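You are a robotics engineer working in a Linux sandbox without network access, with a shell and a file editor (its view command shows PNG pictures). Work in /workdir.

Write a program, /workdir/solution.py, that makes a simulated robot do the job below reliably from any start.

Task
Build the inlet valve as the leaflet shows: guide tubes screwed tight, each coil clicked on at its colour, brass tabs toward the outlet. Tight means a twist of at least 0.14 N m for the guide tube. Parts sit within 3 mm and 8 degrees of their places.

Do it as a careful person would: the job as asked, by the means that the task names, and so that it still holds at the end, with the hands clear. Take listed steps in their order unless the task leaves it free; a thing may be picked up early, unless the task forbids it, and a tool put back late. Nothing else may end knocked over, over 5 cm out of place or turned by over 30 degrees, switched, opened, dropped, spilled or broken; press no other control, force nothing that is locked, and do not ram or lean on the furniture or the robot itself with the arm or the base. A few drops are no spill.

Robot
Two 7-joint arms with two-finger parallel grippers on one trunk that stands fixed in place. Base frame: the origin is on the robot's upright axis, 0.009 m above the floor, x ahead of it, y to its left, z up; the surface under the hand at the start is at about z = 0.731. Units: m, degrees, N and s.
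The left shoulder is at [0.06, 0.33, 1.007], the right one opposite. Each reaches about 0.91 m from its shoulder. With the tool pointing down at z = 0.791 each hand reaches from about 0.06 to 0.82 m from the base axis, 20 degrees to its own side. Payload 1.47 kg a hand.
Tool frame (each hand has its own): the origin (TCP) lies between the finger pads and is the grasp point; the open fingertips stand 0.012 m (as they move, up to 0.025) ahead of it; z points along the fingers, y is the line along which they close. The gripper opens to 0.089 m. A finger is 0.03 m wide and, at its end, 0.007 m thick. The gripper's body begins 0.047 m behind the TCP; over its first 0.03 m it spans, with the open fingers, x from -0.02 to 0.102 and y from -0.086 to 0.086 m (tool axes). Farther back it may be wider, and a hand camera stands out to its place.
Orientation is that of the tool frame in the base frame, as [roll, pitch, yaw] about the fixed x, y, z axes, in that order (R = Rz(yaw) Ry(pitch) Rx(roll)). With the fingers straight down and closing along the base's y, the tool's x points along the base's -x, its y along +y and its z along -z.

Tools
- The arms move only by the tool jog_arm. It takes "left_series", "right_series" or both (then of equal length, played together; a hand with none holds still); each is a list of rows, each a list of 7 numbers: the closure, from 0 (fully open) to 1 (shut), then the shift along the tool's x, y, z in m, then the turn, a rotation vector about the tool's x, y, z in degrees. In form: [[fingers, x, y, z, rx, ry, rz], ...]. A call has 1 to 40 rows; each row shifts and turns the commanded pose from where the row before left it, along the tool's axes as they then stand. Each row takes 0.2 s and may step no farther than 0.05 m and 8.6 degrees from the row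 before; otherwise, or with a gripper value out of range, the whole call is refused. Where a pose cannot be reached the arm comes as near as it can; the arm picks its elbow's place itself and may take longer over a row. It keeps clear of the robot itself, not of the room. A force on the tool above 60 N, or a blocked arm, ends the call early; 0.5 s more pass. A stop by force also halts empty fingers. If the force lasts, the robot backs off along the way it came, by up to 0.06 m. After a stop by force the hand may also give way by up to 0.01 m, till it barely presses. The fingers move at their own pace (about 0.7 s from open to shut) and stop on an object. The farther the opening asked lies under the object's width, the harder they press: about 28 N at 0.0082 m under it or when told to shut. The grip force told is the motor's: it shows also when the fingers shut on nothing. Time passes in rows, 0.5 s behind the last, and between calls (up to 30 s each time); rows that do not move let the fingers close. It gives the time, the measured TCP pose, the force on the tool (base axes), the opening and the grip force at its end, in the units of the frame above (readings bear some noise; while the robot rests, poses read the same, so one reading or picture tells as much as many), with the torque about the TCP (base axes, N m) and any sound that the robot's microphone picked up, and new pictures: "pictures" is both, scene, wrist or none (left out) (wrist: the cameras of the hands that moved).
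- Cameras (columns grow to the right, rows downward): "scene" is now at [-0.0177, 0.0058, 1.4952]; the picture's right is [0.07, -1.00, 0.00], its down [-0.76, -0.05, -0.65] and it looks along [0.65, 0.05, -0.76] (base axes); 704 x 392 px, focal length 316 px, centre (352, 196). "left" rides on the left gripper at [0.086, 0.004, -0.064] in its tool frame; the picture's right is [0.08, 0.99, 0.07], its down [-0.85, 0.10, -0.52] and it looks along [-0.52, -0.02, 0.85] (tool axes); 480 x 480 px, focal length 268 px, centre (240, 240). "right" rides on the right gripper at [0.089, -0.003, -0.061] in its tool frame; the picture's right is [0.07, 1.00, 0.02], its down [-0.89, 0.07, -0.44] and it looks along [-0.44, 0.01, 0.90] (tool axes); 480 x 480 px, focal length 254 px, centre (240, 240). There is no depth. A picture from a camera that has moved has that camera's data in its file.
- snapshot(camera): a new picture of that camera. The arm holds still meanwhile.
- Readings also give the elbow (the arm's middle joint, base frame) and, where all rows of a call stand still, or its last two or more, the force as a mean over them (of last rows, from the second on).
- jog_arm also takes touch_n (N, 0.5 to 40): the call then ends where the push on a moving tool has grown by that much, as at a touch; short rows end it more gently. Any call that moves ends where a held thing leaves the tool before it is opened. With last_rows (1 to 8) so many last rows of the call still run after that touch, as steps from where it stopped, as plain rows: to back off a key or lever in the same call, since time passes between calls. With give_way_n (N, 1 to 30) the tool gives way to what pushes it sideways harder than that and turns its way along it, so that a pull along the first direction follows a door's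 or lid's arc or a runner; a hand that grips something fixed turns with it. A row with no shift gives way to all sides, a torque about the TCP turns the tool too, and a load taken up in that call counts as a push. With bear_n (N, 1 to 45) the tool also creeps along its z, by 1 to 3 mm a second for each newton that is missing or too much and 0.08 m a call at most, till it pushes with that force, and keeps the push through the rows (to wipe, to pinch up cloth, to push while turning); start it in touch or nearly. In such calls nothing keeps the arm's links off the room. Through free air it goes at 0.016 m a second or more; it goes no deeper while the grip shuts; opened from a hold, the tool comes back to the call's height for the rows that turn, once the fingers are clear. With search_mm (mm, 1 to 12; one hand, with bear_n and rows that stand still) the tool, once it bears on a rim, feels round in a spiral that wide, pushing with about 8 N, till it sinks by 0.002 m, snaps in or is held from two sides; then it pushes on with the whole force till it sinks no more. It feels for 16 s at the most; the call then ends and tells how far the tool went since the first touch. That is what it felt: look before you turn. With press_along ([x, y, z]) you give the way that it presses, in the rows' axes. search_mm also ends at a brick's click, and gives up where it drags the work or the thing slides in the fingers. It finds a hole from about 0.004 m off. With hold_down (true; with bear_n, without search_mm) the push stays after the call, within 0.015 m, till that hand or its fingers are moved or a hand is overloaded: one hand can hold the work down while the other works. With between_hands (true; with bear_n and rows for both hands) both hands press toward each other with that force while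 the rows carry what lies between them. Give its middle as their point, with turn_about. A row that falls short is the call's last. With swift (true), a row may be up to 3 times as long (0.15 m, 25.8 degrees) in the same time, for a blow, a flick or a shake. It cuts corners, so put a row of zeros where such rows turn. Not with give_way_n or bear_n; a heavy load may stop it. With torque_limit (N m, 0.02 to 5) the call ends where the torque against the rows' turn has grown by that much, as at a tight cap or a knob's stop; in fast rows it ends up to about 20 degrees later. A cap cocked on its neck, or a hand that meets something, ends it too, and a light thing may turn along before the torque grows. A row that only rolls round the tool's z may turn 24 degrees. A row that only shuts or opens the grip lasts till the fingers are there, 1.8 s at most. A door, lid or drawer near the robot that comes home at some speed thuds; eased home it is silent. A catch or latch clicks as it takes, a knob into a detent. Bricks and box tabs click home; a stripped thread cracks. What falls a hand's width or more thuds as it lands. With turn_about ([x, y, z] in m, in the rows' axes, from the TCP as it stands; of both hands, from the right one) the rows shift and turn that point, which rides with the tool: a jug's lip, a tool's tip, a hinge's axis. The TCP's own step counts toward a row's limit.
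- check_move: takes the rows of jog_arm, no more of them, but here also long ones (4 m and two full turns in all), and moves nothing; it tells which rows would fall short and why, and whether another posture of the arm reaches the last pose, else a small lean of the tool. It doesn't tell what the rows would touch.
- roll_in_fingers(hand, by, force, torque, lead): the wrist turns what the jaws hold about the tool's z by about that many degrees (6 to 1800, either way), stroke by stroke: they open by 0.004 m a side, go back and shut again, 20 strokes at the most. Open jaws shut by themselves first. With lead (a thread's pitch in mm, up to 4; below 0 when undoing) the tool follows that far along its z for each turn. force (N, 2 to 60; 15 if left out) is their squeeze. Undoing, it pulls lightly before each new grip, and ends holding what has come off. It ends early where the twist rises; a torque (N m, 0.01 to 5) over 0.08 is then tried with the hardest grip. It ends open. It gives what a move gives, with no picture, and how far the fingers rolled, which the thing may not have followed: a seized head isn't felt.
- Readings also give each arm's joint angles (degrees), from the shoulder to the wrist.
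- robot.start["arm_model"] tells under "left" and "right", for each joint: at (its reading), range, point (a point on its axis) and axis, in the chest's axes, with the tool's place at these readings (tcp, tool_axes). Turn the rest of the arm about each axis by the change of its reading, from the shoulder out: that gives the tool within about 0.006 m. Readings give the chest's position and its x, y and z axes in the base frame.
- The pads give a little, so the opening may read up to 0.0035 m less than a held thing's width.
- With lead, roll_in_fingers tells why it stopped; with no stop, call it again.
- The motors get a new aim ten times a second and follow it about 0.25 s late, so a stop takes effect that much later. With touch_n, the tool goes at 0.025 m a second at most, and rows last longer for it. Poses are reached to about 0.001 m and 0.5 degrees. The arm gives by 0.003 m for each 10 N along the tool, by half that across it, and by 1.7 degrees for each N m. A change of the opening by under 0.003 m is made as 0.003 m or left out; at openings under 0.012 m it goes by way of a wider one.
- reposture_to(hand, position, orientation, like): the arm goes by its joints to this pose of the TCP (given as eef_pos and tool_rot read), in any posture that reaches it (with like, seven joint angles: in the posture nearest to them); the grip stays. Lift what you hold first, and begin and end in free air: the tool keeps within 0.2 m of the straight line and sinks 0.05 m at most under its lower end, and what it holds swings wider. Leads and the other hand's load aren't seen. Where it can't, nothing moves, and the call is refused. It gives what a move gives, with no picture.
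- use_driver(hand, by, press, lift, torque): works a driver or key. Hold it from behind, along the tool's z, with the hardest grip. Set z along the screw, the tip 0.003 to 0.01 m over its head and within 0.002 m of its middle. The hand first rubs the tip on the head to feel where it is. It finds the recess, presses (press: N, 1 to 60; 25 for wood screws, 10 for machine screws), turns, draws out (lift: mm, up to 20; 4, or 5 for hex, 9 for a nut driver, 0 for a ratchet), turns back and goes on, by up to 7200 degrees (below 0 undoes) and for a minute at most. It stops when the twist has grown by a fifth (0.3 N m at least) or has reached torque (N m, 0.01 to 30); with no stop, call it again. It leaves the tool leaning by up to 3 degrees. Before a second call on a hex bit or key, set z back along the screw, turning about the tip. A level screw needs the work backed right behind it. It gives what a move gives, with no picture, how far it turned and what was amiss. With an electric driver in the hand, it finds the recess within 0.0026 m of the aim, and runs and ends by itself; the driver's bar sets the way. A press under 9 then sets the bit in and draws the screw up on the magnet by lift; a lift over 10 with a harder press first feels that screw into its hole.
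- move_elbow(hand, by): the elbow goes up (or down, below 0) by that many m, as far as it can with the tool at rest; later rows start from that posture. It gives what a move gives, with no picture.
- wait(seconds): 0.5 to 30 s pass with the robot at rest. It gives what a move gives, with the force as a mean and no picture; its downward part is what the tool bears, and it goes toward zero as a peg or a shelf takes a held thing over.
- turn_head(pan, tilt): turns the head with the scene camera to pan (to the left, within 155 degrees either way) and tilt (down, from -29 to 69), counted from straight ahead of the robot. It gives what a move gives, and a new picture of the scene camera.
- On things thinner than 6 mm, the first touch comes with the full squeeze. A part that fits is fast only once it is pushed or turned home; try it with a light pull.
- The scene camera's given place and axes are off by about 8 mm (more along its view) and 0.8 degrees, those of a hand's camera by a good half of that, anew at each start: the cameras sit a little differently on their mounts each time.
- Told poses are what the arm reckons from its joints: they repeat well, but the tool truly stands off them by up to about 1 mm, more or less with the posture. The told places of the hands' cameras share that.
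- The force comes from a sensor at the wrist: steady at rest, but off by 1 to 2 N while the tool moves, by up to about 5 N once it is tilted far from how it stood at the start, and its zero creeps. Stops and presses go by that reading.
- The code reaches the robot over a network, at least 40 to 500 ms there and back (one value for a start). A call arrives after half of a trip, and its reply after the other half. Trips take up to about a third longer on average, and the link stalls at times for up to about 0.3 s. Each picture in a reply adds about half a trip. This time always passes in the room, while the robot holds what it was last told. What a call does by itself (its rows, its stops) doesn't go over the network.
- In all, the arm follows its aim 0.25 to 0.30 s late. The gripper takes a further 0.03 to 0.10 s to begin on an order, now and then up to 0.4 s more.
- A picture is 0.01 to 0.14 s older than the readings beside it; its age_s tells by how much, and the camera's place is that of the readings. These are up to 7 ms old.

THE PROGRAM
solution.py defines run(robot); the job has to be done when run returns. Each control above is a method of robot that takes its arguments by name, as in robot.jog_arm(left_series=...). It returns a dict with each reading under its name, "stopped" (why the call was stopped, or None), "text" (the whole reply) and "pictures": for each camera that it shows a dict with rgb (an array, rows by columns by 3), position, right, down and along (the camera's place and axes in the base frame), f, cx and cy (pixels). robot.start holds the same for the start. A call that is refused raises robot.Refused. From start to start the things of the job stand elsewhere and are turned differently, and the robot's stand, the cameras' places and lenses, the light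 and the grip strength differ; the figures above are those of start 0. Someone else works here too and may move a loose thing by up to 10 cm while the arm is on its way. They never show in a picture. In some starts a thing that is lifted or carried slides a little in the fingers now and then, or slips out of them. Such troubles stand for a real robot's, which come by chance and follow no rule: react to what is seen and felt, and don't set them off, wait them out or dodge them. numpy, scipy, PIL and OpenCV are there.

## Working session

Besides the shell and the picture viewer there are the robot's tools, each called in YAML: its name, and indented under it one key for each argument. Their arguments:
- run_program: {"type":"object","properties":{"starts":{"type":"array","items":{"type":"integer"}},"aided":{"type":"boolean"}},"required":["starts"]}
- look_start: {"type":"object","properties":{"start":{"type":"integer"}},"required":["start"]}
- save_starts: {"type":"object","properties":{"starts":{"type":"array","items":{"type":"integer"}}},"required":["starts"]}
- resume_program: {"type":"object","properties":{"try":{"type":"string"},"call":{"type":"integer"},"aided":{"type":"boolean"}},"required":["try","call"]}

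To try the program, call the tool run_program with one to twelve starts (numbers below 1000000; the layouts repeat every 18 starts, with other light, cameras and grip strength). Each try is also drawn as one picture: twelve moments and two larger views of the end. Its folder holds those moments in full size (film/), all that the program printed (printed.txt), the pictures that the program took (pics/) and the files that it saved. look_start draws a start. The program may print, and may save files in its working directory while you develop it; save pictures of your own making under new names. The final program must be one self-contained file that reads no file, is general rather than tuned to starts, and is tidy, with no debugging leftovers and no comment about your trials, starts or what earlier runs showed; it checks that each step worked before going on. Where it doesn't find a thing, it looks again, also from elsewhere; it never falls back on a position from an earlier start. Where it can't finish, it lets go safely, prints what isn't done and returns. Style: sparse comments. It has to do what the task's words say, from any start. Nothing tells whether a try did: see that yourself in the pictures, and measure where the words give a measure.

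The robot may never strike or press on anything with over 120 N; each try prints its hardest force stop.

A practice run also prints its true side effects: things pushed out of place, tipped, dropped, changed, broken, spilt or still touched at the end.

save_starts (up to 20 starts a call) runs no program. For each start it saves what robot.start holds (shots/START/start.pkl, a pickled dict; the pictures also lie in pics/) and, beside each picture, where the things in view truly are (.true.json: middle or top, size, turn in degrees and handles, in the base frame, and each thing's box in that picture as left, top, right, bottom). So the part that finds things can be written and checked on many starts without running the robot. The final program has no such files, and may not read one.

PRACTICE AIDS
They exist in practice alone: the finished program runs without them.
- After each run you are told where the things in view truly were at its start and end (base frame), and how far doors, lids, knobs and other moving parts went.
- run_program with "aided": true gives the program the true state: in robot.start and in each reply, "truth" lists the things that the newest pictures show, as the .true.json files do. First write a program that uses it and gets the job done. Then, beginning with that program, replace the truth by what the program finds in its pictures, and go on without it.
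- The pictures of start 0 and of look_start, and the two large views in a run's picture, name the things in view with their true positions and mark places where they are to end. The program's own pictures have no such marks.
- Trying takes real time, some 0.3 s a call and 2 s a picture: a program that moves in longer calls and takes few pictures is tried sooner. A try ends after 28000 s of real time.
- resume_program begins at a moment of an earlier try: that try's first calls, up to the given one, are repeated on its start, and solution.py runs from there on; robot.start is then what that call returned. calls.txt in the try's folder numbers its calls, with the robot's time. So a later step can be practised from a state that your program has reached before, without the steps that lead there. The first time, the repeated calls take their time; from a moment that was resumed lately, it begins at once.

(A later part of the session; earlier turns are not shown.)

```bash
cd /workdir && cat src/e_bench.py
```

```text
# ---- What stands where ----

HALF_WIDTH = 0.57  # free of walls on either side of the valve


class Bench:
    def __init__(self, valve):
        self.valve, self.middle, self.table = valve, *valve.pos[1:]
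        self.hot_side, self.spilt = 0, False
        self.mounted, self.fastened = [], []  # pairs of a part and a side
        self.loose, self.fixed = [], []

    def seat(self, part, side, valve=None):
        valve, (y, z) = valve or self.valve, part.seat
        z += part.rest * ((part, side) not in self.fastened)
        return replace(valve, shape=part, pos=valve.world((side * TRACK, y, z)),
                       colour=part.colours[side != self.hot_side])

    def to_do(self):
        return [(part, side) for part, side in product(STEPS, SIDES)
                if (part, side) not in (self.fastened if part.rest else self.mounted)]

    def open_sides(self, part):
        return [side for side in SIDES if (part, side) not in self.mounted]

    def assembly(self, valve=None):
        return [valve or self.valve, *(self.seat(part, side, valve) for part, side in self.mounted)]

    def things(self):
        return self.assembly() + self.loose + self.fixed

    def around(self, point, radius, but=None):
        return [thing for thing in self.things() if thing is not but
                and apart(thing.pos, point) < radius + thing.shape.radius * thing.size * MM]

    def headroom(self):
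        return max(self.table + 0.06, *(thing.top for thing in self.assembly() + self.loose))

    def on_floor(self, points):
        points = np.array(points)
        points[..., 2] = self.table
        for thing in [self.valve, *self.loose]:
            if thing.shape in (VALVE, TRAY):
                inside = (np.abs(thing.local(points)) < thing.shape.corners.max(0))[..., :2].all(-1)
                floor = thing.world(UP * (PLATE if thing.shape is VALVE else TRAY_FLOOR))[2]
                points[..., 2] = np.where(inside, floor, points[..., 2])
        return points

    def clearance(self, points, things):
        gaps = [points[:, 2].min() - self.table + 0.002, HALF_WIDTH - np.abs(points[:, 1] - self.middle).max()]
        for thing in things:
            near = points[(points[:, 2] < thing.top + 0.02)
                          & (apart(points, thing.middle) < 0.05 + thing.shape.radius * MM)]
            gaps.append(thing.distance(near).min(initial=0.02))
        return min(gaps)

    def missing(self, held):
        known, missing = [thing.name for thing in self.things() + held], []
        for shape in (TRAY, COIL, TUBE, FILTER, DIAPHRAGM, PLUNGER):
            for colour in getattr(shape, 'colours', ('', '')):
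                thing = Thing(shape, np.zeros(3), size=self.valve.size, colour=colour)
                if thing.name in known:
                    known.remove(thing.name)
                else:
                    missing.append(thing)
        return missing

    def read_labels(self, views):
        warmth = 0
        for view, side in product(views, SIDES):
            spots = self.valve.world([(side * TRACK + x, y, PLATE) for x in range(-18, 19, 3) for y in (-64, -56)])
            pixels = view.project(spots[None, view.shows(spots, [self.valve])])
            warmth += side * sample(view.tint('red') - view.tint('blue'), pixels).sum()
        if abs(warmth) < 10:
            raise Setback('the HOT and COLD labels cannot be told apart')
        self.hot_side = int(np.sign(warmth))

    def track_valve(self, views, hiding=()):
        """Refits the valve with what is on it; False if it is not where it was."""
        def scene(x):
            whole = self.assembly(self.valve.moved(x))
            return [(view, thing, [*hiding, *(other for other in whole if other is not thing)])
                    for view in views for thing in whole if thing.shape in (VALVE, TUBE)]

        valve = self.valve.moved(adjust(scene, np.zeros(7), (5, 5, 0.3, 0, 0, 5, 0), (6, 4, 2, 1.5)))
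        if support(valve, views, [*hiding, *self.assembly(valve)[1:]]) < SURE:
            return False
        self.valve.become(valve)
        return True

    def refind_valve(self, views, hiding=()):
        stances = headings(replace(self.valve, pos=np.zeros(3)), 3)
        valve, score = find(stances, views, disc(self.valve.pos, 0.13, 0.0025), hiding)
        if score >= SURE * 0.7:
            self.valve.become(valve)
        return score >= SURE * 0.7 and self.track_valve(views, hiding)

    def confirm(self, thing, views, spread=ON_FLOOR):
        """Refits a loose thing, or forgets it if it is not there."""
        others = self.around(thing.pos, 0.1, thing)
        seen = fit(thing, views, others, spread)
        if support(seen, views, others) < 0.24:
            self.loose.remove(thing)
            return False
        thing.become(seen)
        return True

    def sits(self, part, side, views):
        seat = self.seat(part, side)
        others = [thing for thing in self.assembly() if norm(thing.pos - seat.pos) > 0]
        seen = fit(seat, views, others, (2, 2, 0.5, 0, 0, 5, 0))
        return (present(seen, views, others) and norm(seen.pos - seat.pos) < 0.0026
                and norm(turn_vector(seen.axes.T @ seat.axes)) < 6)

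    def find_tray(self, model, views, centre, radius):
        others, places = self.around(centre, radius + 0.1), disc(level(centre, self.table), radius, 0.003)
        for other in others:
            if other.shape in (TRAY, VALVE):
                places = places[apart(places, other.pos) > 0.15]
        return find(headings(model, 2), views, places, others)

    def find_part(self, model, views, centre, radius):
        others = self.around(centre, radius + 0.1)
        for tray in others:
            if model.shape is PLUNGER and tray.shape is TRAY:
                thing = fit(model.shifted(tray.world((0, HOLDER, TRAY_FLOOR))), views, others, (0.5, 0.5, 0, 0, 0, 0, 0))
                if all(apart(other.pos, thing.pos) > 0.005 for other in others) and present(thing, views, others):
                    return thing, 1
        places = self.on_floor(disc(centre, radius, 0.0013))
        for other in others:
            places = places[other.distance(places + UP * 0.006) > 0.004]
        thing, score = find(headings(model, 10), views, places, others)
        if self.spilt or score >= 0.6 * SURE:
            stances = [stance for spin, tilt in model.shape.falls
                       for stance in headings(model.spun(spin).resting(turn((0, tilt, 0))), 12)
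                       if model.shape is not PLUNGER or stance.axes[0, 2] < 0]
            fallen, merit = find(stances, views, places[::2], others, (5, 5, 0.3, 1, 1, 10, 0))
            if merit > score:
                return fallen, merit + 0.05
        return thing, score

    def find_askew(self, part, side, views):
        seat = self.seat(part, side)
        leans = [np.zeros(3), *(turn(UP * yaw) @ (tilt, 0, 0) for tilt in (10, 22) for yaw in range(0, 360, 45))]
        stances = [replace(upright, axes=turn(lean) @ upright.axes)
                   for upright in headings(seat.shifted(-seat.pos), 15) for lean in leans]
        places = np.vstack([disc(seat.world(UP * z), 0.006, 0.0013) for z in np.arange(0, part.entry + 2, 1.5)])
        thing, _ = find(stances, views, places, (), (3, 3, 3, 8, 8, 8, 0))
        return thing if thing and present(thing, views, self.assembly()) else None

    def account_for(self, model, views, centre, radius):
        """Looks for a missing thing on the bench, then in and on the seats that are next."""
        thing, score = (self.find_tray if model.shape is TRAY else self.find_part)(model, views, centre, radius)
        if score >= SURE:
            self.loose.append(thing)
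            return True
        part = self.to_do()[0][0]
        sides = [side for side in self.open_sides(part) if self.seat(part, side).name == model.name
                 and apart(self.seat(part, side).pos, centre) < radius]
        for side in sides:
            if self.sits(part, side, views):
                self.mounted.append((part, side))
                return True
        for side in sides:
            thing = self.find_askew(part, side, views)
            if thing and support(thing, views, self.assembly()) >= SURE:
                self.loose.append(thing)
                return True
        return False

    def take_stock(self, views, centre, radius, held):
        def in_sight(thing):
            others = self.around(thing.pos, 0.1, thing)
            return sum(view.shows(thing.world(thing.shape.edges[:, :3]), others).mean() for view in views) > 1.3

        for thing in list(filter(in_sight, self.loose)):
            self.confirm(thing, views)
        if apart(self.valve.pos, centre) < radius and not self.track_valve(views):
            self.refind_valve(views)
        absent = set()
        for model in self.missing(held):
            if model.name in absent or not self.account_for(model, views, centre, radius):
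                absent.add(model.name)
```

```bash
cd /workdir && cat src/f_plan.py; cat wrap.py; cat ed.py
```

```text
# ---- Choosing the arm and the grip ----

JAW_ROOM = 0.011
TILTS = (0, 6, -6, 12, -12, 18, -18, 24, -24)


@dataclass(frozen=True)
class Grip:
    spin: float  # about the part's axis
    tilt: float  # about the line along which the jaws close
    hold: float  # the point on the part's axis that the fingers aim at, in mm
    bite: float  # how far the fingertips pass that point
    width: float  # of the part there, in mm
    aside: float = 0  # how far their middle lies off that point, toward the camera
    across: float = 0  # and along the line of the jaws
    scant: float = 0  # how much less of the part it takes than the best grip
    twist: float = 0  # a last turn about the fingers

    @property
    def axes(self):
        return turn(UP * self.spin) * (1, -1, -1) @ turn((0, self.tilt, 0)) @ turn(UP * self.twist)

    def spanning(self, thing, corners):
        span = (corners - UP * self.hold) @ self.axes[:, 1]
        return replace(self, width=np.ptp(span), across=(span.min() + span.max()) / 2 * thing.size * MM)

    def opening(self, thing):
        return round(self.width * thing.size * MM, 4)

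    def on(self, thing):
        axes = thing.axes @ self.axes
        offset = (self.aside, self.across, self.bite - fingertip(self.opening(thing)))
        return thing.world(UP * self.hold) + axes @ offset, axes


@dataclass
class Way:
    """One way for an arm to hold a part where it stands or is to stand."""
    arm: Arm
    grip: Grip
    spin: float = 0  # a turn that leaves the part looking the same
    cost: float = 0

    def pose(self, thing):
        return self.arm.pose_of(*self.grip.on(thing.spun(self.spin)))


def top_grip(spin, tilt, hold, width, higher=0):
    return Grip(spin, tilt, hold + higher, -0.016 * abs(np.tan(np.radians(tilt))), width, scant=higher * MM)


def top_grips(part):
    return [top_grip(spin, tilt, part.hold, part.width, higher)
            for spin, tilt, higher in product(part.spins, TILTS, (0, 3)) if abs(tilt) + 4 * higher <= 24]


def side_grips(thing, leans, sides=(1,)):
    """Grips across a fallen part, with the hand leaning toward its top and reaching just past its axis."""
    part, upturned = thing.shape, thing.tilt > 150
    spin, hold = (0, 0) if upturned else (heading(thing.axes[2]), part.waist)
    spin = 90 * round(spin / 90) if part is COIL else spin
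    for spin, lean, side, depth in product((90, 270) if upturned else [spin], leans, sides, (0.004, 0.006, 0.009)):
        cos, sin = turn(UP * (thing.tilt - lean))[:2, 0]
        aside = max(0.016 - depth / max(cos, 0.01), -0.013)
        bite = (depth - (0.016 - aside) * max(cos, 0)) / max(sin, 0.5)
        grip = Grip(spin + 90 * (1 - side), side * (lean - thing.tilt), hold, bite, 0, side * aside, scant=0.009 - depth)
        yield grip.spanning(thing, part.corners[part.corners[:, 2] > hold])


def cramped_grips(thing):
    """Grips straight down on a fallen part from any side, for where it lies close to something."""
    part, height = thing.shape, thing.resting().middle[2]
    for twist, aside in product(range(0, 360, 30), (0, -0.006, 0.006, -0.012, 0.012)):
        yield Grip(heading(thing.axes[2]), -thing.tilt, part.height / 2, height - 0.0015, 0, aside,
                   scant=abs(aside) / 4 + 0.004 * bool(twist % 90), twist=twist).spanning(thing, part.corners)


NUT_GRIPS = [top_grip(0, tilt, 3, 46) for tilt in TILTS]
COIL_PUSHES = [Grip(spin, tilt, COIL.height, 0, 20.5, 0.014 * np.sign(tilt)) for spin, tilt in product(COIL.spins, TILTS)]


class Planner:
    def __init__(self, bench, arms):
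        self.bench, self.arms = bench, arms

    def room(self, pose, opening, others):
        return self.bench.clearance(pose.pos + hand_points(opening, opening + JAW_ROOM) @ pose.axes.T, others)

    def ways(self, thing, grips, swing=0):
        """The cheapest way for each arm and grip."""
        part, best = thing.shape, {}
        others = [other for other in self.bench.around(thing.pos, 0.3 if thing.fallen else 0.13)
                  if other.shape not in STEPS or apart(other.pos, thing.pos) > MM]
        for arm, grip, spin in product(self.arms, grips, range(0, 360, part.period or 15)):
            way, opening = Way(arm, grip, spin), grip.opening(thing)
            pose = way.pose(thing)
            passed = [pose.shifted(UP * 0.04), *(pose.swung(angle, thing.pos) for angle in {-swing, 0, swing})]
            if not all(map(arm.reaches, passed)):
                continue
            way.cost = (0.4 * norm(pose.lean) + (2.5 if thing.fallen else 0.5) * grip.scant / MM + (arm.roll(pose) / 90) ** 2
                        + 200 * max(max(map(arm.stretch, passed)) - 0.62, 0))
            if (arm, grip) in best and way.cost >= best[arm, grip].cost:
                continue
            way.cost += 2 * max(6 - self.room(pose.shifted(UP * 0.004), opening, others) / MM, 0)
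            if way.cost <= best.get((arm, grip), way).cost and self.room(pose, opening, others) > 0.001:
                best[arm, grip] = way
        return best

    def best_way(self, thing, grips, swing=0):
        ways = self.ways(thing, grips, swing).values()
        if not ways:
            raise Setback(f'no way to get at the {thing.name}')
        return min(ways, key=lambda way: way.cost)

    @staticmethod
    def link(takes, gives):
        pairs = [(takes[key].cost + gives[key].cost, takes[key], gives[key]) for key in takes if key in gives]
        return min(pairs, key=lambda pair: pair[0], default=(np.inf, None, None))

    def free_spots(self):
        between = level(np.mean([arm.shoulder for arm in self.arms], 0) + (0.43, 0, 0), self.bench.table)
        spots = self.bench.on_floor(disc(between, 0.12, 0.02))
        room = np.min([thing.distance(spots + UP * 0.005) for thing in self.bench.things()], 0)
        order = np.argsort(apart(spots, between) - 3 * np.minimum(room, 0.07))
        return spots[order][room[order] > 0.04]

    def detour(self, thing, takes, gives):
        """The cost and first leg of a move by way of a free spot, to change hands or grip."""
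        part, best = thing.shape, (np.inf,)
        for spot in self.free_spots()[:12:4]:
            for yaw in range(0, part.period or 1, 30):
                stop = replace(thing, pos=spot, axes=turn(UP * yaw))
                there = self.ways(stop, dict.fromkeys(grip for _, grip in [*takes, *gives]))
                cost, take, give = self.link(takes, there)
                cost += part.stopover + self.link(there, gives)[0]
                if cost < best[0]:
                    best = cost, take, give, stop, None
            if best[0] < np.inf:
                break
        return best

    def righting(self, thing):
        """How to take a fallen part and where to put it: on its foot, or else so that it can be stood up."""
        def slanted(lying):
            return self.ways(lying, side_grips(lying, [min(OUTWARD_LEAN_LIMIT, lying.tilt - LEAN_LIMIT)]))

        def put(ways, rise):
            for way in sorted(ways.values(), key=lambda way: way.cost)[:4]:
                start = way.pose(thing)
                swing = turn(-start.axes[:, 1] * rise * (norm(start.lean) + LEAN_LIMIT))
                for spot, roll in product(self.free_spots()[::5], sorted(range(-140, 141, 20), key=abs)):
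                    yaw = turn(UP * (way.arm.bearing(spot) + roll - start.psi))
                    target = thing.resting(yaw @ swing).shifted(spot)
                    pose, others = way.pose(target), self.bench.around(spot, 0.3, thing)
                    pose = pose.shifted(UP * max(0.008 - self.room(pose, way.grip.opening(thing), []), 0))
                    if way.arm.reaches(pose) and self.room(pose, way.grip.opening(thing), others) > 0.007:
                        yield way, target

        for way, target in put(slanted(thing), True):
            return way, target
        for grips in (side_grips(thing, TILTS, SIDES), cramped_grips(thing)):
            for way, target in put(self.ways(thing, grips), False):
                if slanted(target):
                    return way, target
        raise Setback(f'no way to stand the {thing.name} up')

    def next_move(self, part, takes, regrip=False):
        """The thing to move, the ways to take and give it, where it goes, and the seat's side or None."""
        seats = {side: self.bench.seat(part, side) for side in self.bench.open_sides(part)}
        gives = {side: self.ways(seats[side], top_grips(part)) for side in seats}
        links = {(thing, side): self.link(takes[thing], gives[side])
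                 for thing, side in product(takes, seats) if thing.colour == seats[side].colour}

        def total(pair):
            rest = [link[0] for other, link in links.items() if other[0] is not pair[0] and other[1] != pair[1]]
            return 1.01 * min(links[pair][0], 30) + min([30, *rest])

        for thing, side in sorted(links, key=total):
            move = (np.inf,) if regrip else (*links[thing, side], seats[side], side)
            if move[0] > part.stopover + 2:
                move = min(move, self.detour(thing, takes[thing], gives[side]), key=lambda option: option[0])
            if move[0] < np.inf:
                return thing, *move[1:]
        raise Setback(f'no way to bring a {part.name} to its seat')


# ======== practice-only logging ========
import pickle as _pk, sys as _sys, time as _time, traceback as _tb
_out=None; _calls=[]; _truth=[]; _job=[None]; _events=[]; _extra={}
def _log(*a): print(*a,file=_out,flush=True)
def _who(d=2):
    f=_sys._getframe(d); n=[]
    while f and f.f_code.co_name not in('run',):
        c=f.f_code.co_name
        if not c.startswith(('_','<')) and c not in('jog','advance','work','travel','prepare','fasten','mount'): n.append(c)
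        f=f.f_back
    return '.'.join(n[::-1])
def _f(a,k=1,n=1): return '['+' '.join(f'{x*k:.{n}f}' for x in a)+']'
def _vs_truth(t):
    key={'valve body':'body'}.get(t.shape.name,t.name if t.shape is COIL else t.shape.name)
    c=t.world((0,7.5*(t.shape is COIL),t.shape.height/2))
    T=[x for x in _truth if key in x['name']]
    if not T: return ''
    x=min(T,key=lambda x:norm(c-x['centre']))
    return f"dT {_f(c-x['centre'],1000)}"+(f" {wrap(heading(t.axes[:,0])-x['yaw'],t.shape.period):.1f}" if t.shape.period else '')+(f" Ttilt {x['tilt']}" if x['tilt'] else '')
def _pack(t): return t and (t.shape.name,t.pos,t.axes,t.size,t.colour)
class _Robot:
    def __init__(s,r):
        s.r=r; s.start=r.start; s.Refused=r.Refused; s._keep('start',{},r.start)
    def _keep(s,name,kw,r):
        q=dict(r)
        if r.get('pictures'):
            for p in r['pictures'].values(): p['call']=len(_calls)
            q['pictures']={c:{k:v for k,v in p.items() if k!='rgb'} for c,p in r['pictures'].items()}
        _calls.append((name,kw,q))
        if r.get('truth'): _truth[:]=r['truth']
    def __getattr__(s,name):
        def _call(**kw):
            try: r=getattr(s.r,name)(**kw)
            except s.Refused as e:
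                _log('REFUSED',name,e); _calls.append((name,kw,str(e))); raise
            s._keep(name,kw,r); h=kw.get('hand') or ('left' if 'left_series' in kw else 'right' if 'right_series' in kw else None)
            if h:
                x=[l[:75] for l in r['text'].split('\n') if not l.startswith(('chest','head','left_','right_','t:','left joints','right joints'))]
                _log(len(_calls)-1,h[0],_who(),r['t'],_f(r[h+'_eef_pos'],1000),'j',_f(r[h+'_joint angles'],1,0),'F',_f(r[h+'_contact_force']),'Tz',r[h+'_torque'][2],'w',round(r[h+'_grip_width']*1000,1),r[h+'_grasp_force'],*[l.replace('the force on the tool changed by as much','FORCE') for l in x])
            return r
        return _call
_View=View.__init__
def _view(s,picture,*a,**k): _View(s,picture,*a,**k); s.call=picture.get('call')
View.__init__=_view
def _vp(views): return [(v.call,v.eye,v.axes) for v in views]
_support,_fit,_find=support,fit,find
def support(thing,views,others=()):
    q=_support(thing,views,others); w=_who()
    if 'find' not in w.split('.') and 'check_hand' not in w:
        _log('    SUP',w,thing.name,f'{q:.2f}',_f(thing.pos,1000),_vs_truth(thing)); _events.append(('sup',w,_pack(thing),q,_vp(views)))
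    return q
def fit(thing,views,others=(),spread=ON_FLOOR,reaches=(3,2,1.5),axes=np.eye(3)):
    t=_fit(thing,views,others,spread,reaches,axes); w=_who()
    if 'find' not in w.split('.'):
        _log('    FIT',w,t.name,'d',_f((t.pos-thing.pos)@axes,1000),_f(turn_vector(t.axes@thing.axes.T)@axes),f'{_support(thing,views,others):.2f} {_support(t,views,others):.2f}',_vs_truth(t) if 'hand' in w else '')
        if 'hand' in w: _events.append(('fit',w,_pack(t),0,_vp(views)))
    return t
def find(stances,views,*a,**k):
    t0=_time.process_time(); t,q=_find(stances,views,*a,**k)
    _log('    FIND',_who(),stances[0].name,f'{q:.2f}',*((_f(t.pos,1000),f'tilt {t.tilt:.0f} s {t.size:.3f}',_vs_truth(t)) if t else ()),f'{_time.process_time()-t0:.1f}s'); _events.append(('find',_who(),_pack(t),q,_vp(views)))
    return t,q
_next=Planner.next_move
def _next_move(s,*a):
    t0=_time.process_time(); m=_next(s,*a); thing,take,give,target,side=m
    _log('PLAN',thing.name,take.arm.name,'side',side,'tilt',take.grip.tilt,'hold',take.grip.hold,'cost %.1f %.1f'%(take.cost,give.cost),'roll %.0f %.0f'%(take.arm.roll(take.pose(thing)),take.arm.roll(give.pose(target))),f'{_time.process_time()-t0:.1f}s')
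    return m
Planner.next_move=_next_move
def _sb(s,*a): Exception.__init__(s,*a); _log('SETBACK',_who(),*a)
Setback.__init__=_sb
_cal=Job.calibrate
def _calibrate(s):
    _cal(s); _extra['cal']={a.name:(a.camera_error,a.offset) for a in s.arms}; _log('CAL',*[_f(a.camera_error,1,2) for a in s.arms],_f(s.arms[0].offset,1000,2),'s %.4f'%s.bench.valve.size,_vs_truth(s.bench.valve),'hot',s.bench.hot_side)
Job.calibrate=_calibrate
_ins=Job.insert
def _insert(s,side,spin,peck):
    ok=_ins(s,side,spin,peck); t=s.in_hand(); seat=s.bench.seat(t.shape,side); _log('INS' if ok else 'PECK',t.name,_f(t.pos-seat.pos,1000),_vs_truth(t)); return ok
_ch=Job.check_hand
def _check_hand(s,view):
    z=s.held.pos[2]; _ch(s,view); t=s.in_hand(); _events.append(('hand',_who(),_pack(t),0,_vp([view]))); _log('SLID' if s.held.pos[2]!=z else '    HAND',t.name,round((s.held.pos[2]-z)*1000,1),_vs_truth(t))
Job.check_hand=_check_hand
_fin=Job.finish
def _finish(s):
    _fin(s); _log('END',[(p.name,d) for p,d in s.bench.to_do()])
Job.finish=_finish
Job.insert=_insert
_run=run
def run(robot):
    global _out
    _out=open('out.txt','w')
    try: _run(_Robot(robot))
    except Exception as e:
        _log(_tb.format_exc()); print('FAILED',repr(e))
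    finally: _pk.dump(dict(calls=_calls,events=_events,**_extra),open('log.pkl','wb'))
_rt=Planner.righting
def _righting(s,t):
    way,g=_rt(s,t); P=way.pose(t);Q=way.pose(g); _log('PLAN RIGHT',t.name,f'{t.tilt:.0f} {way.arm.name} lean {norm(P.lean):.0f}@{way.arm.roll(P):.0f} > {norm(Q.lean):.0f}@{way.arm.roll(Q):.0f} depth {9-way.grip.scant*1000:.0f} spin {way.spin} -> {g.tilt:.0f}',_vs_truth(t)); return way,g
Planner.righting=_righting
def sub(f,a,b):
    if '/' not in f and not f.endswith('.py'):
        import glob; f=glob.glob(f'/workdir/src/{f}_*.py')[0]
    s=open(f).read(); assert s.count(a)==1,(f,a,s.count(a)); open(f,'w').write(s.replace(a,b))
def block(f,start,end,new):
    """replace from start up to (not including) end"""
    import glob; f=glob.glob(f'/workdir/src/{f}_*.py')[0] if not f.endswith('.py') else f
    s=open(f).read(); assert s.count(start)==1,(start,s.count(start)); i=s.index(start); j=s.index(end,i+len(start)) if end else len(s)
    open(f,'w').write(s[:i]+new+s[j:])
```

```bash
cd /workdir && cat src/g_job.py
```

```text
# ---- The job ----

BENCH_MIDDLE = np.array([0.6, 0.0, 0.735])
THREAD_PITCH, THREAD_TURN = 0.0015, 1280
SNUG, TIGHT = 0.06, 0.19
CLICK_FORCE = 52
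GIVE = 0.0005  # m for each N of side force, so that a coil does not bind on its tube
PATIENCE = 9
PECKS = ((0, 0), (0, 0), (1.2, 0), (-1.2, 0), (0, 1), (0, -1))


class Job:
    def __init__(self, robot):
        self.robot = robot
        self.arms = [Arm(robot, 'left'), Arm(robot, 'right')]
        self.arm = None  # the one at work; the other is parked
        self.held = self.grip = None  # the part in its fingers, in the tool's frame
        self.ready = self.regrip = False
        self.bench = self.planner = None

    # -- Getting about --

    def park(self, arm):
        arm.travel(arm.home, arm.home.pos[2], within=0.004)
        if abs(arm.joints[0] + arm.side * arm.bearing(arm.home.pos)) > 60:
            arm.unfold(arm.home)

    def use(self, arm):
        if self.arm and (self.arm is not arm or abs(arm.joints[0]) > 120):
            self.park(self.arm)
        self.arm = arm

    def travel(self, goal, **options):
        self.arm.travel(goal, self.bench.headroom() + (0.06 if self.held else 0.05), **options)

    def load(self):
        return [self.in_hand()] if self.held else []

    def in_hand(self):
        pose = self.arm.pose
        return replace(self.held, pos=pose.pos + pose.axes @ self.held.pos, axes=pose.axes @ self.held.axes)

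    def carrying_to(self, target):
        axes = target.axes @ self.held.axes.T
        return self.arm.pose_of(target.pos - axes @ self.held.pos, axes)

    # -- Looking --

    def look(self, point, roll, height, opening=FULL_OPENING, tilt=0):
        arm, point = self.arm, level(point, self.bench.table)
        point[1] = self.bench.middle + np.clip(point[1] - self.bench.middle, 0.17 - HALF_WIDTH, HALF_WIDTH - 0.17)
        hinge = turn(UP * arm.bearing(point)) @ (0, -1, 0)
        for lean in range(tilt, 31, 3):
            pose = Pose(point, arm.bearing(point) + arm.side * roll, hinge * lean)
            pose = pose.shifted(-pose.axes @ (0.03, 0, height)).at_height(point[2] + height)
            if arm.stretch(pose) <= STRETCH_LIMIT:
                break
        pose = arm.drawn_in(pose)
        while self.bench.clearance(pose.pos + hand_points(FULL_OPENING) @ pose.axes.T, self.bench.fixed) < 0.02:
            pose = pose.shifted((-0.01, 0, 0))
        arm.travel(pose, self.bench.headroom() + 0.045, opening=None if self.held else opening,
                   pictures='wrist', within=0.004)
        return arm.view()

    def nearest_arm(self, point):
        return min(self.arms, key=lambda arm: apart(arm.shoulder, point) - 0.05 * (arm is self.arm))

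    def scan(self, point, radius=0.14):
        self.use(self.arm if self.held else self.nearest_arm(point))
        rolls = np.array([100, 0, -100]) * (1 if self.arm.joints[6] > 0 else -1)
        self.bench.take_stock([self.look(point, roll, 0.16) for roll in rolls], point, radius, self.load())

    def overview(self, stances, places):
        for pan, tilt in ((0, 48), (14, 40), (-14, 56)):
            self.robot.turn_head(pan=pan, tilt=tilt)
            view = View(self.robot.snapshot(camera='scene')['pictures']['scene'])
            thing, score = find(stances, [view], places, spread=(15, 15, 0, 0, 0, 10, 5))
            if score >= SURE:
                return thing
        return None

    def calibrate(self):
        """Fits the valve, its scale and how the hand cameras sit, from views all round it."""
        bench, shots, matches = self.bench, [], []
        for arm in self.arms:
            self.use(arm)
            arm.camera_error, arm.offset = np.zeros(6), np.zeros(3)
            for roll, height, opening, tilt in ((60, 0.17, 0.089, 0), (130, 0.11, 0.089, 0), (0, 0.11, 0.06, 24),
                                                (-60, 0.1, 0.04, 0), (-130, 0.11, 0.089, 0)):
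                view = self.look(bench.valve.pos, roll, height, opening, tilt)
                stances = [Thing(VALVE, np.zeros(3), turn(UP * yaw) @ bench.valve.axes, size)
                           for yaw in range(-6, 7, 2) for size in np.arange(0.84, 1.2, 0.025)]
                seen, score = find(stances, [view], disc(level(bench.valve.pos, bench.table), 0.055, 0.0015),
                                   spread=(5, 5, 5, 1, 1, 5, 3))
                if score < SURE:
                    raise Setback('the valve is not where it seemed to be')
                bench.valve.become(seen)
                shots.append((arm, view, replace(view.hand, shape=finger_outline(arm.width))))
                matches.append(view.match(seen, (), 2))
        start = Thing(VALVE, level(bench.valve.pos, bench.table), turn(UP * heading(bench.valve.axes[:, 0])))
        camera = {1: slice(10, 16), -1: slice(16, 22)}

        def valves(x):
            for arm, view, _ in shots:
                view.correct(x[camera[arm.side]])
            return [(view, start.moved(x[:7] - arm.side * np.r_[x[7:10], 0, 0, 0, 0]), ()) for arm, view, _ in shots]

        def with_fingers(x):
            return valves(x) + [(view, outline, None) for _, view, outline in shots]

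        spread = (20, 20, 20, 0, 0, 5, 5, 1, 1, 1, *(8, 8, 8, 1, 1, 1) * 2)
        x = np.zeros(len(spread))
        for slack in (100, 10, 2):
            x = solve(valves, x, spread, matches, slack)
        x = adjust(with_fingers, x, spread, (6, 4, 3, 2, 1.5))
        if min(support(valve, [view]) for view, valve, _ in valves(x)) < SURE:
            raise Setback('the views of the valve do not agree')
        for arm in self.arms:
            arm.camera_error, arm.offset = x[camera[arm.side]], arm.side * x[7:10] * MM
            arm.aim = arm.aim.shifted(arm.offset)
        bench.valve.become(start.moved(x[:7]))
        bench.table = bench.valve.pos[2]
        bench.read_labels([view for _, view, _ in shots])

    def prepare(self):
        self.arm = None
        for arm in self.arms:
            if abs(arm.pose.psi) > 150:
                arm.unfold(replace(arm.home, psi=np.sign(arm.pose.psi) * 90))
            self.park(arm)
        valve = self.overview(headings(Thing(VALVE, np.zeros(3)), 6), disc(BENCH_MIDDLE, 0.35, 0.005))
        if not valve:
            raise Setback('the valve is not in sight')
        for arm in self.arms:
            arm.home = replace(arm.home, pos=np.where((1, 0, 1), arm.home.pos, arm.side * 0.36 + 0.3 * valve.pos[1]))
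        self.bench = Bench(valve)
        self.planner = Planner(self.bench, self.arms)
        leaflet = self.overview([Thing(LEAFLET, np.zeros(3), turn(UP * yaw) @ turn((63, 0, 0)), size)
                                 for yaw in range(-130, -49, 4) for size in (0.94, 1, 1.06)],
                                disc(valve.pos + (0.25, 0, 0), 0.25, 0.008))
        self.bench.fixed = [leaflet] if leaflet else []
        self.calibrate()
        for arm in reversed(self.arms):
            self.use(arm)
            beside = self.bench.valve.pos + (0, arm.side * 0.27, 0)
            stances = headings(Thing(TRAY, np.zeros(3), size=self.bench.valve.size), 2)
            tray, score = find(stances, [self.look(beside, -90, 0.23)], disc(beside, 0.18, 0.003), [self.bench.valve])
            self.scan(tray.pos if score >= SURE else beside)
        self.ready = True
        self.search(STEPS)

    def search(self, parts):
        """Looks ever farther from the hand until these parts are accounted for."""
        bench, start = self.bench, self.arm.pose.pos
        points = [bench.valve.pos + (x, y, 0) for x in (0.02, -0.17) for y in (-0.36, -0.18, 0, 0.18, 0.36)]
        for point in sorted(points, key=lambda point: apart(point, start)):
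            if any(thing.shape in parts for thing in bench.missing(self.load())):
                self.scan(point)

    # -- Handling --

    def pick(self, thing, way):
        self.use(way.arm)
        arm, bench, width = self.arm, self.bench, way.grip.opening(thing)
        pose = way.pose(thing)
        over = max(pose.pos[2] + 0.05, *(other.top + 0.036 for other in bench.loose))
        self.travel(arm.drawn_in(pose.at_height(over)), opening=width + JAW_ROOM, pictures='wrist', within=0.003)
        if not bench.confirm(thing, [arm.view()]):
            raise Setback(f'the {thing.name} is not where it was')
        pose = way.pose(thing)
        arm.go(pose.shifted(UP * 0.04))
        met = arm.feel(pose.pos[2] - 0.0005, 4, step=0.004, rest=3, pictures='wrist')
        if met and arm.pose.pos[2] > pose.pos[2] + 0.001:
            raise Setback(f'the fingers met something beside the {thing.name}')
        if not bench.confirm(thing, [arm.view()], (1, 1, 0, 0, 0, 1, 0)):
            raise Setback(f'the {thing.name} is not between the fingers')
        arm.jog(opening=width - thing.shape.squeeze * MM, rest=4)
        pose = way.pose(thing)
        seen, centred = ((thing.pos - hand.pos) @ hand.axes for hand in (arm.pose, pose))
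        self.held = replace(thing, pos=np.where((1, 0, 1), seen, centred), axes=pose.axes.T @ thing.spun(way.spin).axes)
        self.grip, self.regrip = way.grip, False
        bench.loose.remove(thing)
        if not (self.holding() and arm.jog(arm.aim.shifted(UP * 0.04), step=0.01) and self.holding()):
            raise Setback(f'the {thing.name} is not in the fingers')

    def holding(self):
        width = self.grip.opening(self.held)
        return self.arm.grip > 2 and 0.45 * width < self.arm.width < width + 0.002

    def check_hand(self, view):
        """Makes sure of the held part, and follows it if it has slid down the fingers."""
        if not self.holding():
            raise Setback(f'the {self.held.name} is not in the fingers')
        part, axes = replace(self.in_hand(), colour=''), self.arm.pose.axes
        if part.shape is DIAPHRAGM:
            part.axes = axes * (1, self.arm.width / self.grip.opening(part), 1) @ axes.T @ part.axes
        slides = np.arange(-1.5, 16, 0.5) * MM
        scores = np.array([support(part.shifted(axes[:, 2] * slide), [view]) for slide in slides])
        if scores.max() > max(0.24, 1.2 * scores[slides < 0.0017].max()):
            self.held = self.held.shifted((0, 0, slides[scores.argmax()]))
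        if part.shape is TUBE:
            part = self.in_hand()
            seen = fit(part, [view], spread=(2, 0.3, 2, 0, 0, 0, 0), axes=axes)
            self.held = self.held.shifted((seen.pos - part.pos) @ axes * (0.6, 0, 0))

    def let_go(self, width):
        arm = self.arm
        arm.jog(opening=width + JAW_ROOM, rest=2)
        self.held = None
        arm.go(arm.drawn_in(arm.aim.shifted(UP * 0.03)), arm.drawn_in(arm.aim.shifted(UP * 0.06)),
               step=0.015, pictures='wrist', within=0.003)

    def set_down(self, target):
        arm, pose = self.arm, self.carrying_to(target)
        self.travel(pose.shifted(UP * 0.04), pictures='wrist')
        self.check_hand(arm.view())
        if not (arm.feel(pose.pos[2] + 0.005, 4, step=0.004) or arm.feel(pose.pos[2] - 0.01, 3)):
            raise Setback('nothing under the part to put it on')
        self.bench.loose.append(replace(target, pos=level(self.in_hand().pos, target.pos[2])))
        self.let_go(self.grip.opening(target))

    def stand_up(self, thing):
        """Takes a fallen part one move nearer to standing on its foot."""
        bench = self.bench
        bench.loose.remove(thing)
        self.scan(thing.middle, 0.06)
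        for fallen in [other for other in bench.loose if other.name == thing.name and other.fallen][:1]:
            way, target = self.planner.righting(fallen)
            self.pick(fallen, way)
            self.set_down(target.spun(way.spin))
            bench.loose.pop()
        raise Setback(f'the {thing.name} has fallen over')

    def centre(self, point):
        """The arm steps by whole millimetres; a slight lean brings the part's foot the rest of the way."""
        arm = self.arm
        for _ in range(4):
            part = self.in_hand()
            off = (point - part.pos) * (1, 1, 0)
            shift, lean = np.trunc(off / MM + 0.2 * np.sign(off)) * MM, np.zeros(3)
            if not shift.any() and norm(off) > 0.00025 and part.tilt < 1.8:
                lean = np.degrees(np.cross(off, UP) / (arm.pose.pos[2] - part.pos[2]))
            if not (shift.any() or lean.any()):
                return
            arm.jog(Pose(arm.aim.pos + shift, arm.aim.psi, arm.aim.lean + lean), rest=2)

    def insert(self, side, spin, peck):
        """Lowers the held part into its seat; True if it went all the way."""
        arm, bench, part = self.arm, self.bench, self.held.shape
        entry = part.entry * bench.valve.size * MM
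        above = arm.drawn_in(self.carrying_to(bench.seat(part, side).spun(spin)).shifted(UP * (entry + 0.03)))
        self.travel(above, pictures='wrist', within=0.003)
        view = arm.view()
        self.check_hand(view)
        if not bench.track_valve([view], self.load()):
            raise Setback('the valve is not where it was')
        seat = bench.seat(part, side).spun(spin).shifted(turn(UP * above.psi) @ (*peck, 0) * MM)
        pose = self.carrying_to(seat)
        arm.go(pose.shifted(UP * (entry + 0.012)), pose.shifted(UP * (entry + 0.003)), within=0.002, step=0.01)
        self.centre(seat.pos)
        for force in (2.5, 6):
            met = arm.feel(pose.pos[2] - 0.003 - force * MM, force, step=0.0013)
            short = arm.pose.pos[2] - pose.pos[2]
            if met and short < (0.004 if part is TUBE else 0.0018):
                return True
            if not met or short > entry - 0.0025:
                break
        return arm.feel(arm.pose.pos[2] + 0.012, 3) and part.rest > 0

    def mount(self, side, spin):
        bench, part, self.arm.heard = self.bench, self.held.shape, ''
        if not any(self.insert(side, spin, peck) for peck in PECKS):
            self.regrip = True
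            raise Setback(f'the {self.held.name} does not go into its seat')
        self.let_go(self.grip.opening(self.held))
        if part is COIL and 'snap' in self.arm.heard:
            bench.mounted.append((part, side))
            bench.fastened.append((part, side))
        else:
            self.check_off(bench.mounted, part, side)

    def check_off(self, record, part, side):
        """Enters the step in that record if the picture bears it out."""
        views = [self.arm.view()]
        record.append((part, side))
        if not (self.bench.track_valve(views) and self.bench.sits(part, side, views)):
            record.pop()
            raise Setback(f'the {part.name} does not sit right')

    # -- Fastening --

    def hover(self, part, side, way):
        """Looks at a placed part from above and gives its true place."""
        bench = self.bench
        self.use(way.arm)
        seat = bench.seat(part, side)
        self.travel(self.arm.drawn_in(way.pose(seat).at_height(bench.headroom() + 0.05)), pictures='wrist',
                    opening=way.grip.opening(seat) + JAW_ROOM, within=0.003)
        if not bench.track_valve([self.arm.view()]):
            raise Setback('the valve is not where it was')
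        return bench.seat(part, side)

    def tighten(self, pivot):
        arm, at_stop = self.arm, False
        for _ in range(14):
            if arm.force[2] < 4:
                arm.jog(arm.aim.shifted(-UP * 0.002), rest=2)
            if arm.twist(pivot) >= TIGHT:
                return True
            if at_stop:
                arm.jog(arm.aim.swung(-0.5, pivot), rest=2)
            else:
                limit = TIGHT + 0.05 - max(arm.twist(pivot), 0)
                at_stop = not arm.jog(arm.aim.swung(-8, pivot), swing=0.7, torque_limit=limit)
            if arm.twist(pivot) >= TIGHT:
                return True
        return False

    def screw(self, side):
        bench = self.bench
        way = self.planner.best_way(bench.seat(TUBE, side), NUT_GRIPS, swing=40)
        tube = self.hover(TUBE, side, way)
        arm, base, width = self.arm, way.pose(tube), way.grip.opening(tube)
        others = [thing for thing in bench.around(tube.pos, 0.13) if apart(thing.pos, tube.pos) > MM]
        ends = []
        for stride in (-6, 6):
            angle = 0
            while True:
                pose = base.swung(angle + stride, tube.pos)
                if not arm.reaches(pose) or self.planner.room(pose.shifted(-UP * 0.005), width, others) < 0.002:
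                    break
                angle += stride
            ends.append(angle)
        arm.go(base.shifted(UP * 0.06))
        if arm.feel(base.pos[2], 4, step=0.004):
            raise Setback('the fingers met something beside the guide tube')
        turned, snug = 0, False
        while turned < 1.6 * THREAD_TURN:
            sunk = base.shifted(-UP * THREAD_PITCH * min(turned, THREAD_TURN) / 360)
            back = [*np.arange(arm.pose.psi - base.psi, ends[1], 16), ends[1]]
            arm.go(*(sunk.swung(a, tube.pos) for a in back), within=0.0013, swing=24, swift=True)
            arm.tare()
            arm.jog(opening=width - (0.01 if snug else 0.005), rest=2)
            if snug and self.tighten(tube.pos):
                self.let_go(width)
                self.check_off(bench.fastened, TUBE, side)
                return
            start = arm.aim.shifted(-UP * 0.001)
            arc = [start.swung(-a, tube.pos).shifted(-UP * THREAD_PITCH * a / 360)
                   for a in np.arange(0, ends[1] - ends[0] + 1, 7.8)]
            snug = arm.twist(tube.pos) > SNUG or not arm.jog(*arc, torque_limit=SNUG) or arm.twist(tube.pos) > SNUG
            turned += start.psi - arm.pose.psi
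            arm.jog(opening=width + JAW_ROOM, rest=1)
        raise Setback('the guide tube does not get tight')

    def click(self, side):
        way = self.planner.best_way(self.bench.seat(COIL, side), COIL_PUSHES)
        coil = self.hover(COIL, side, way)
        arm, pose = self.arm, way.pose(coil)
        arm.heard = ''
        arm.go(pose.shifted(UP * 0.012), opening=way.grip.opening(coil), within=0.001)
        arm.tare()
        arm.jog(arm.aim.shifted(-UP * 0.009), step=0.003)
        for _ in range(11):
            push = level(arm.force * GIVE, -0.003)
            if ('snap' in arm.heard or arm.force[2] > 35 or arm.pose.pos[2] < pose.pos[2] - 0.006
                    or not arm.jog(arm.aim.shifted(push), step=0.0015, rest=2)):
                break
        if 'snap' not in arm.heard and arm.force[2] > 12:
            arm.jog(arm.aim.shifted(-UP * 0.035), step=0.007, touch_n=max(CLICK_FORCE - arm.force[2], 1))
        if 'snap' in arm.heard:
            self.bench.fastened.append((COIL, side))
        arm.jog(pose, pose.shifted(UP * 0.01), step=0.005)
        self.let_go(way.grip.opening(coil))
        if (COIL, side) in self.bench.to_do():
            raise Setback('the coil does not click on')

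    # -- The course of the work --

    def advance(self):
        bench, planner = self.bench, self.planner
        part = bench.to_do()[0][0]
        placed = [side for side in SIDES if (part, side) in bench.mounted and (part, side) in bench.to_do()]
        if self.held:
            takes = {self.in_hand(): {(self.arm, self.grip): Way(self.arm, self.grip)}}
            _, _, give, target, side = planner.next_move(part, takes, self.regrip)
            if side:
                self.mount(side, give.spin)
            else:
                self.set_down(target.spun(give.spin))
        elif placed:
            (self.screw if part is TUBE else self.click)(placed[0])
        else:
            self.search([part])
            for thing in bench.loose:
                if thing.fallen:
                    self.stand_up(thing)
            takes = {thing: planner.ways(thing, top_grips(part)) for thing in bench.loose if thing.shape is part}
            self.pick(*planner.next_move(part, takes)[:2])

    def back_off(self):
        """Rises clear of the work, with the part if it is safely held and free."""
        arm = self.arm
        arm.aim = arm.pose
        if self.held and (not self.holding() or arm.feel(arm.pose.pos[2] + 0.01, 4)):
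            self.held = None
        if not self.held and arm.grip > 2:
            arm.jog(opening=arm.width + 0.006, rest=2)
        arm.jog(arm.drawn_in(arm.pose.at_height(max(arm.pose.pos[2], self.bench.headroom() + 0.06))), step=0.015)

    def recover(self):
        if self.arm:
            self.back_off()
        if self.ready:
            self.bench.spilt = True
            self.scan(self.arm.pose.pos)
        else:
            self.prepare()

    def work(self):
        """Goes on until the job is done or keeps failing at one step."""
        failures = []
        while True:
            try:
                self.recover()
                while self.bench.to_do():
                    self.advance()
                return
            except (Setback, self.robot.Refused) as trouble:
                failures.append(self.ready and len(self.bench.to_do()))
                if failures.count(failures[-1]) >= PATIENCE:
                    print(f'Giving up: {trouble}.')
                    return

    def finish(self):
        with suppress(Setback, self.robot.Refused):
            if self.arm:
                self.back_off()
            if self.held:
                self.set_down(replace(self.in_hand(), pos=self.planner.free_spots()[0]))
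        with suppress(Setback, self.robot.Refused):
            self.use(None)
        if not self.ready:
            print('Not done: the whole valve.')
            return
        for part, side in self.bench.to_do():
            print(f"Not done: the {part.name} on the {'HOT' if side == self.bench.hot_side else 'COLD'} side.")


def run(robot):
    job = Job(robot)
    job.work()
    job.finish()
```

```bash
cd /workdir && cat test_fall.py; cat ev.sh; cat res.py; ls runs | tail -12
```

```text
def run(robot):
    job = Job(robot)
    job.recover()
    b, p = job.bench, job.planner
    rng = np.random.default_rng(int(b.valve.pos[0] * 1e6))
    for part in (FILTER, COIL, TUBE, FILTER, DIAPHRAGM, PLUNGER):
        t = [x for x in b.loose if x.shape is part and not x.fallen][0]
        home = replace(t)
        _log('PLAN TEST', t.name)
        try:
            job.pick(t, p.best_way(t, top_grips(part)))
            arm, spot = job.arm, home.pos if part is not DIAPHRAGM else p.free_spots()[0]
            roll = rng.choice([0, 0, 70, -70]) if part in (COIL, FILTER) else 0
            job.travel(Pose(spot + UP * (0.08 if roll else 0.06), arm.bearing(spot) + roll, turn(UP * arm.bearing(spot)) @ (0, -66, 0)), within=0.004)
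            job.let_go(0.06)
        except Setback:
            pass
        for k in range(7):
            try:
                job.recover()
                job.search(STEPS)
                f = [x for x in b.loose if x.fallen]
                if f:
                    job.stand_up(f[0])
                t = [x for x in b.loose if x.name == home.name][-1]
                _, take, give = p.link(p.ways(t, top_grips(part)), p.ways(home, top_grips(part)))
                if take:
                    job.pick(t, take)
                    job.set_down(home.spun(give.spin))
                _log('END OK', t.name, k)
                break
            except Setback:
                pass
        else:
            _log('END BAD', t.name)
            break
    job.use(None)
# ev.sh dir : short story of a run
awk '/^[0-9]+ [lr] /{c=$1} /^(PLAN (TEST|RIGHT)|SETBACK|END|SLID|PECK|REFUSED)/{print c, $0} /FIND .*(find_part|find_askew)/{ if (c>30 && $0 ~ / 0\.(2[7-9]|[3-9][0-9]) \[/) print c, $0}' $1/out.txt | sed -E 's/ +FIND \S+//; s/ s [01]\.[0-9]+//; s/; the comm.*//; s/(green|grey|black) //; s/ screen//' | grep -v "has fallen over" | cut -c1-${2:-130}
"""res.py RUN.. : one short line per run"""
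import sys,glob,re
for d in sorted(sum([glob.glob(f'/workdir/runs/{int(a):03d}_*') for a in sys.argv[1:]],[])):
    L=open(d+'/out.txt').read().split('\n'); call=0; t=0; o=[]
    for l in L:
        m=re.match(r'(\d+) [lr] \S+ ([\d.]+)',l)
        if m: call,t=m.groups()
        if m and 'out of reach' in l: o.append(f'{call}:reach')
        if l.startswith(('SETBACK','SLID','PECK','REFUSED','Traceback','END')): o.append(f"{call}:"+re.sub(r'stopped in row \d+ \(\w+ hand\): |SETBACK | dT.*|; the comm.*','',l)[:70])
    print(d.split('/')[-1],t,' | '.join(o)[:520])
024_start136
024_start137
024_start138
024_start139
024_start140
024_start141
025_start131
025_start136
026_start124
026_start133
026_start136
026_start138
```

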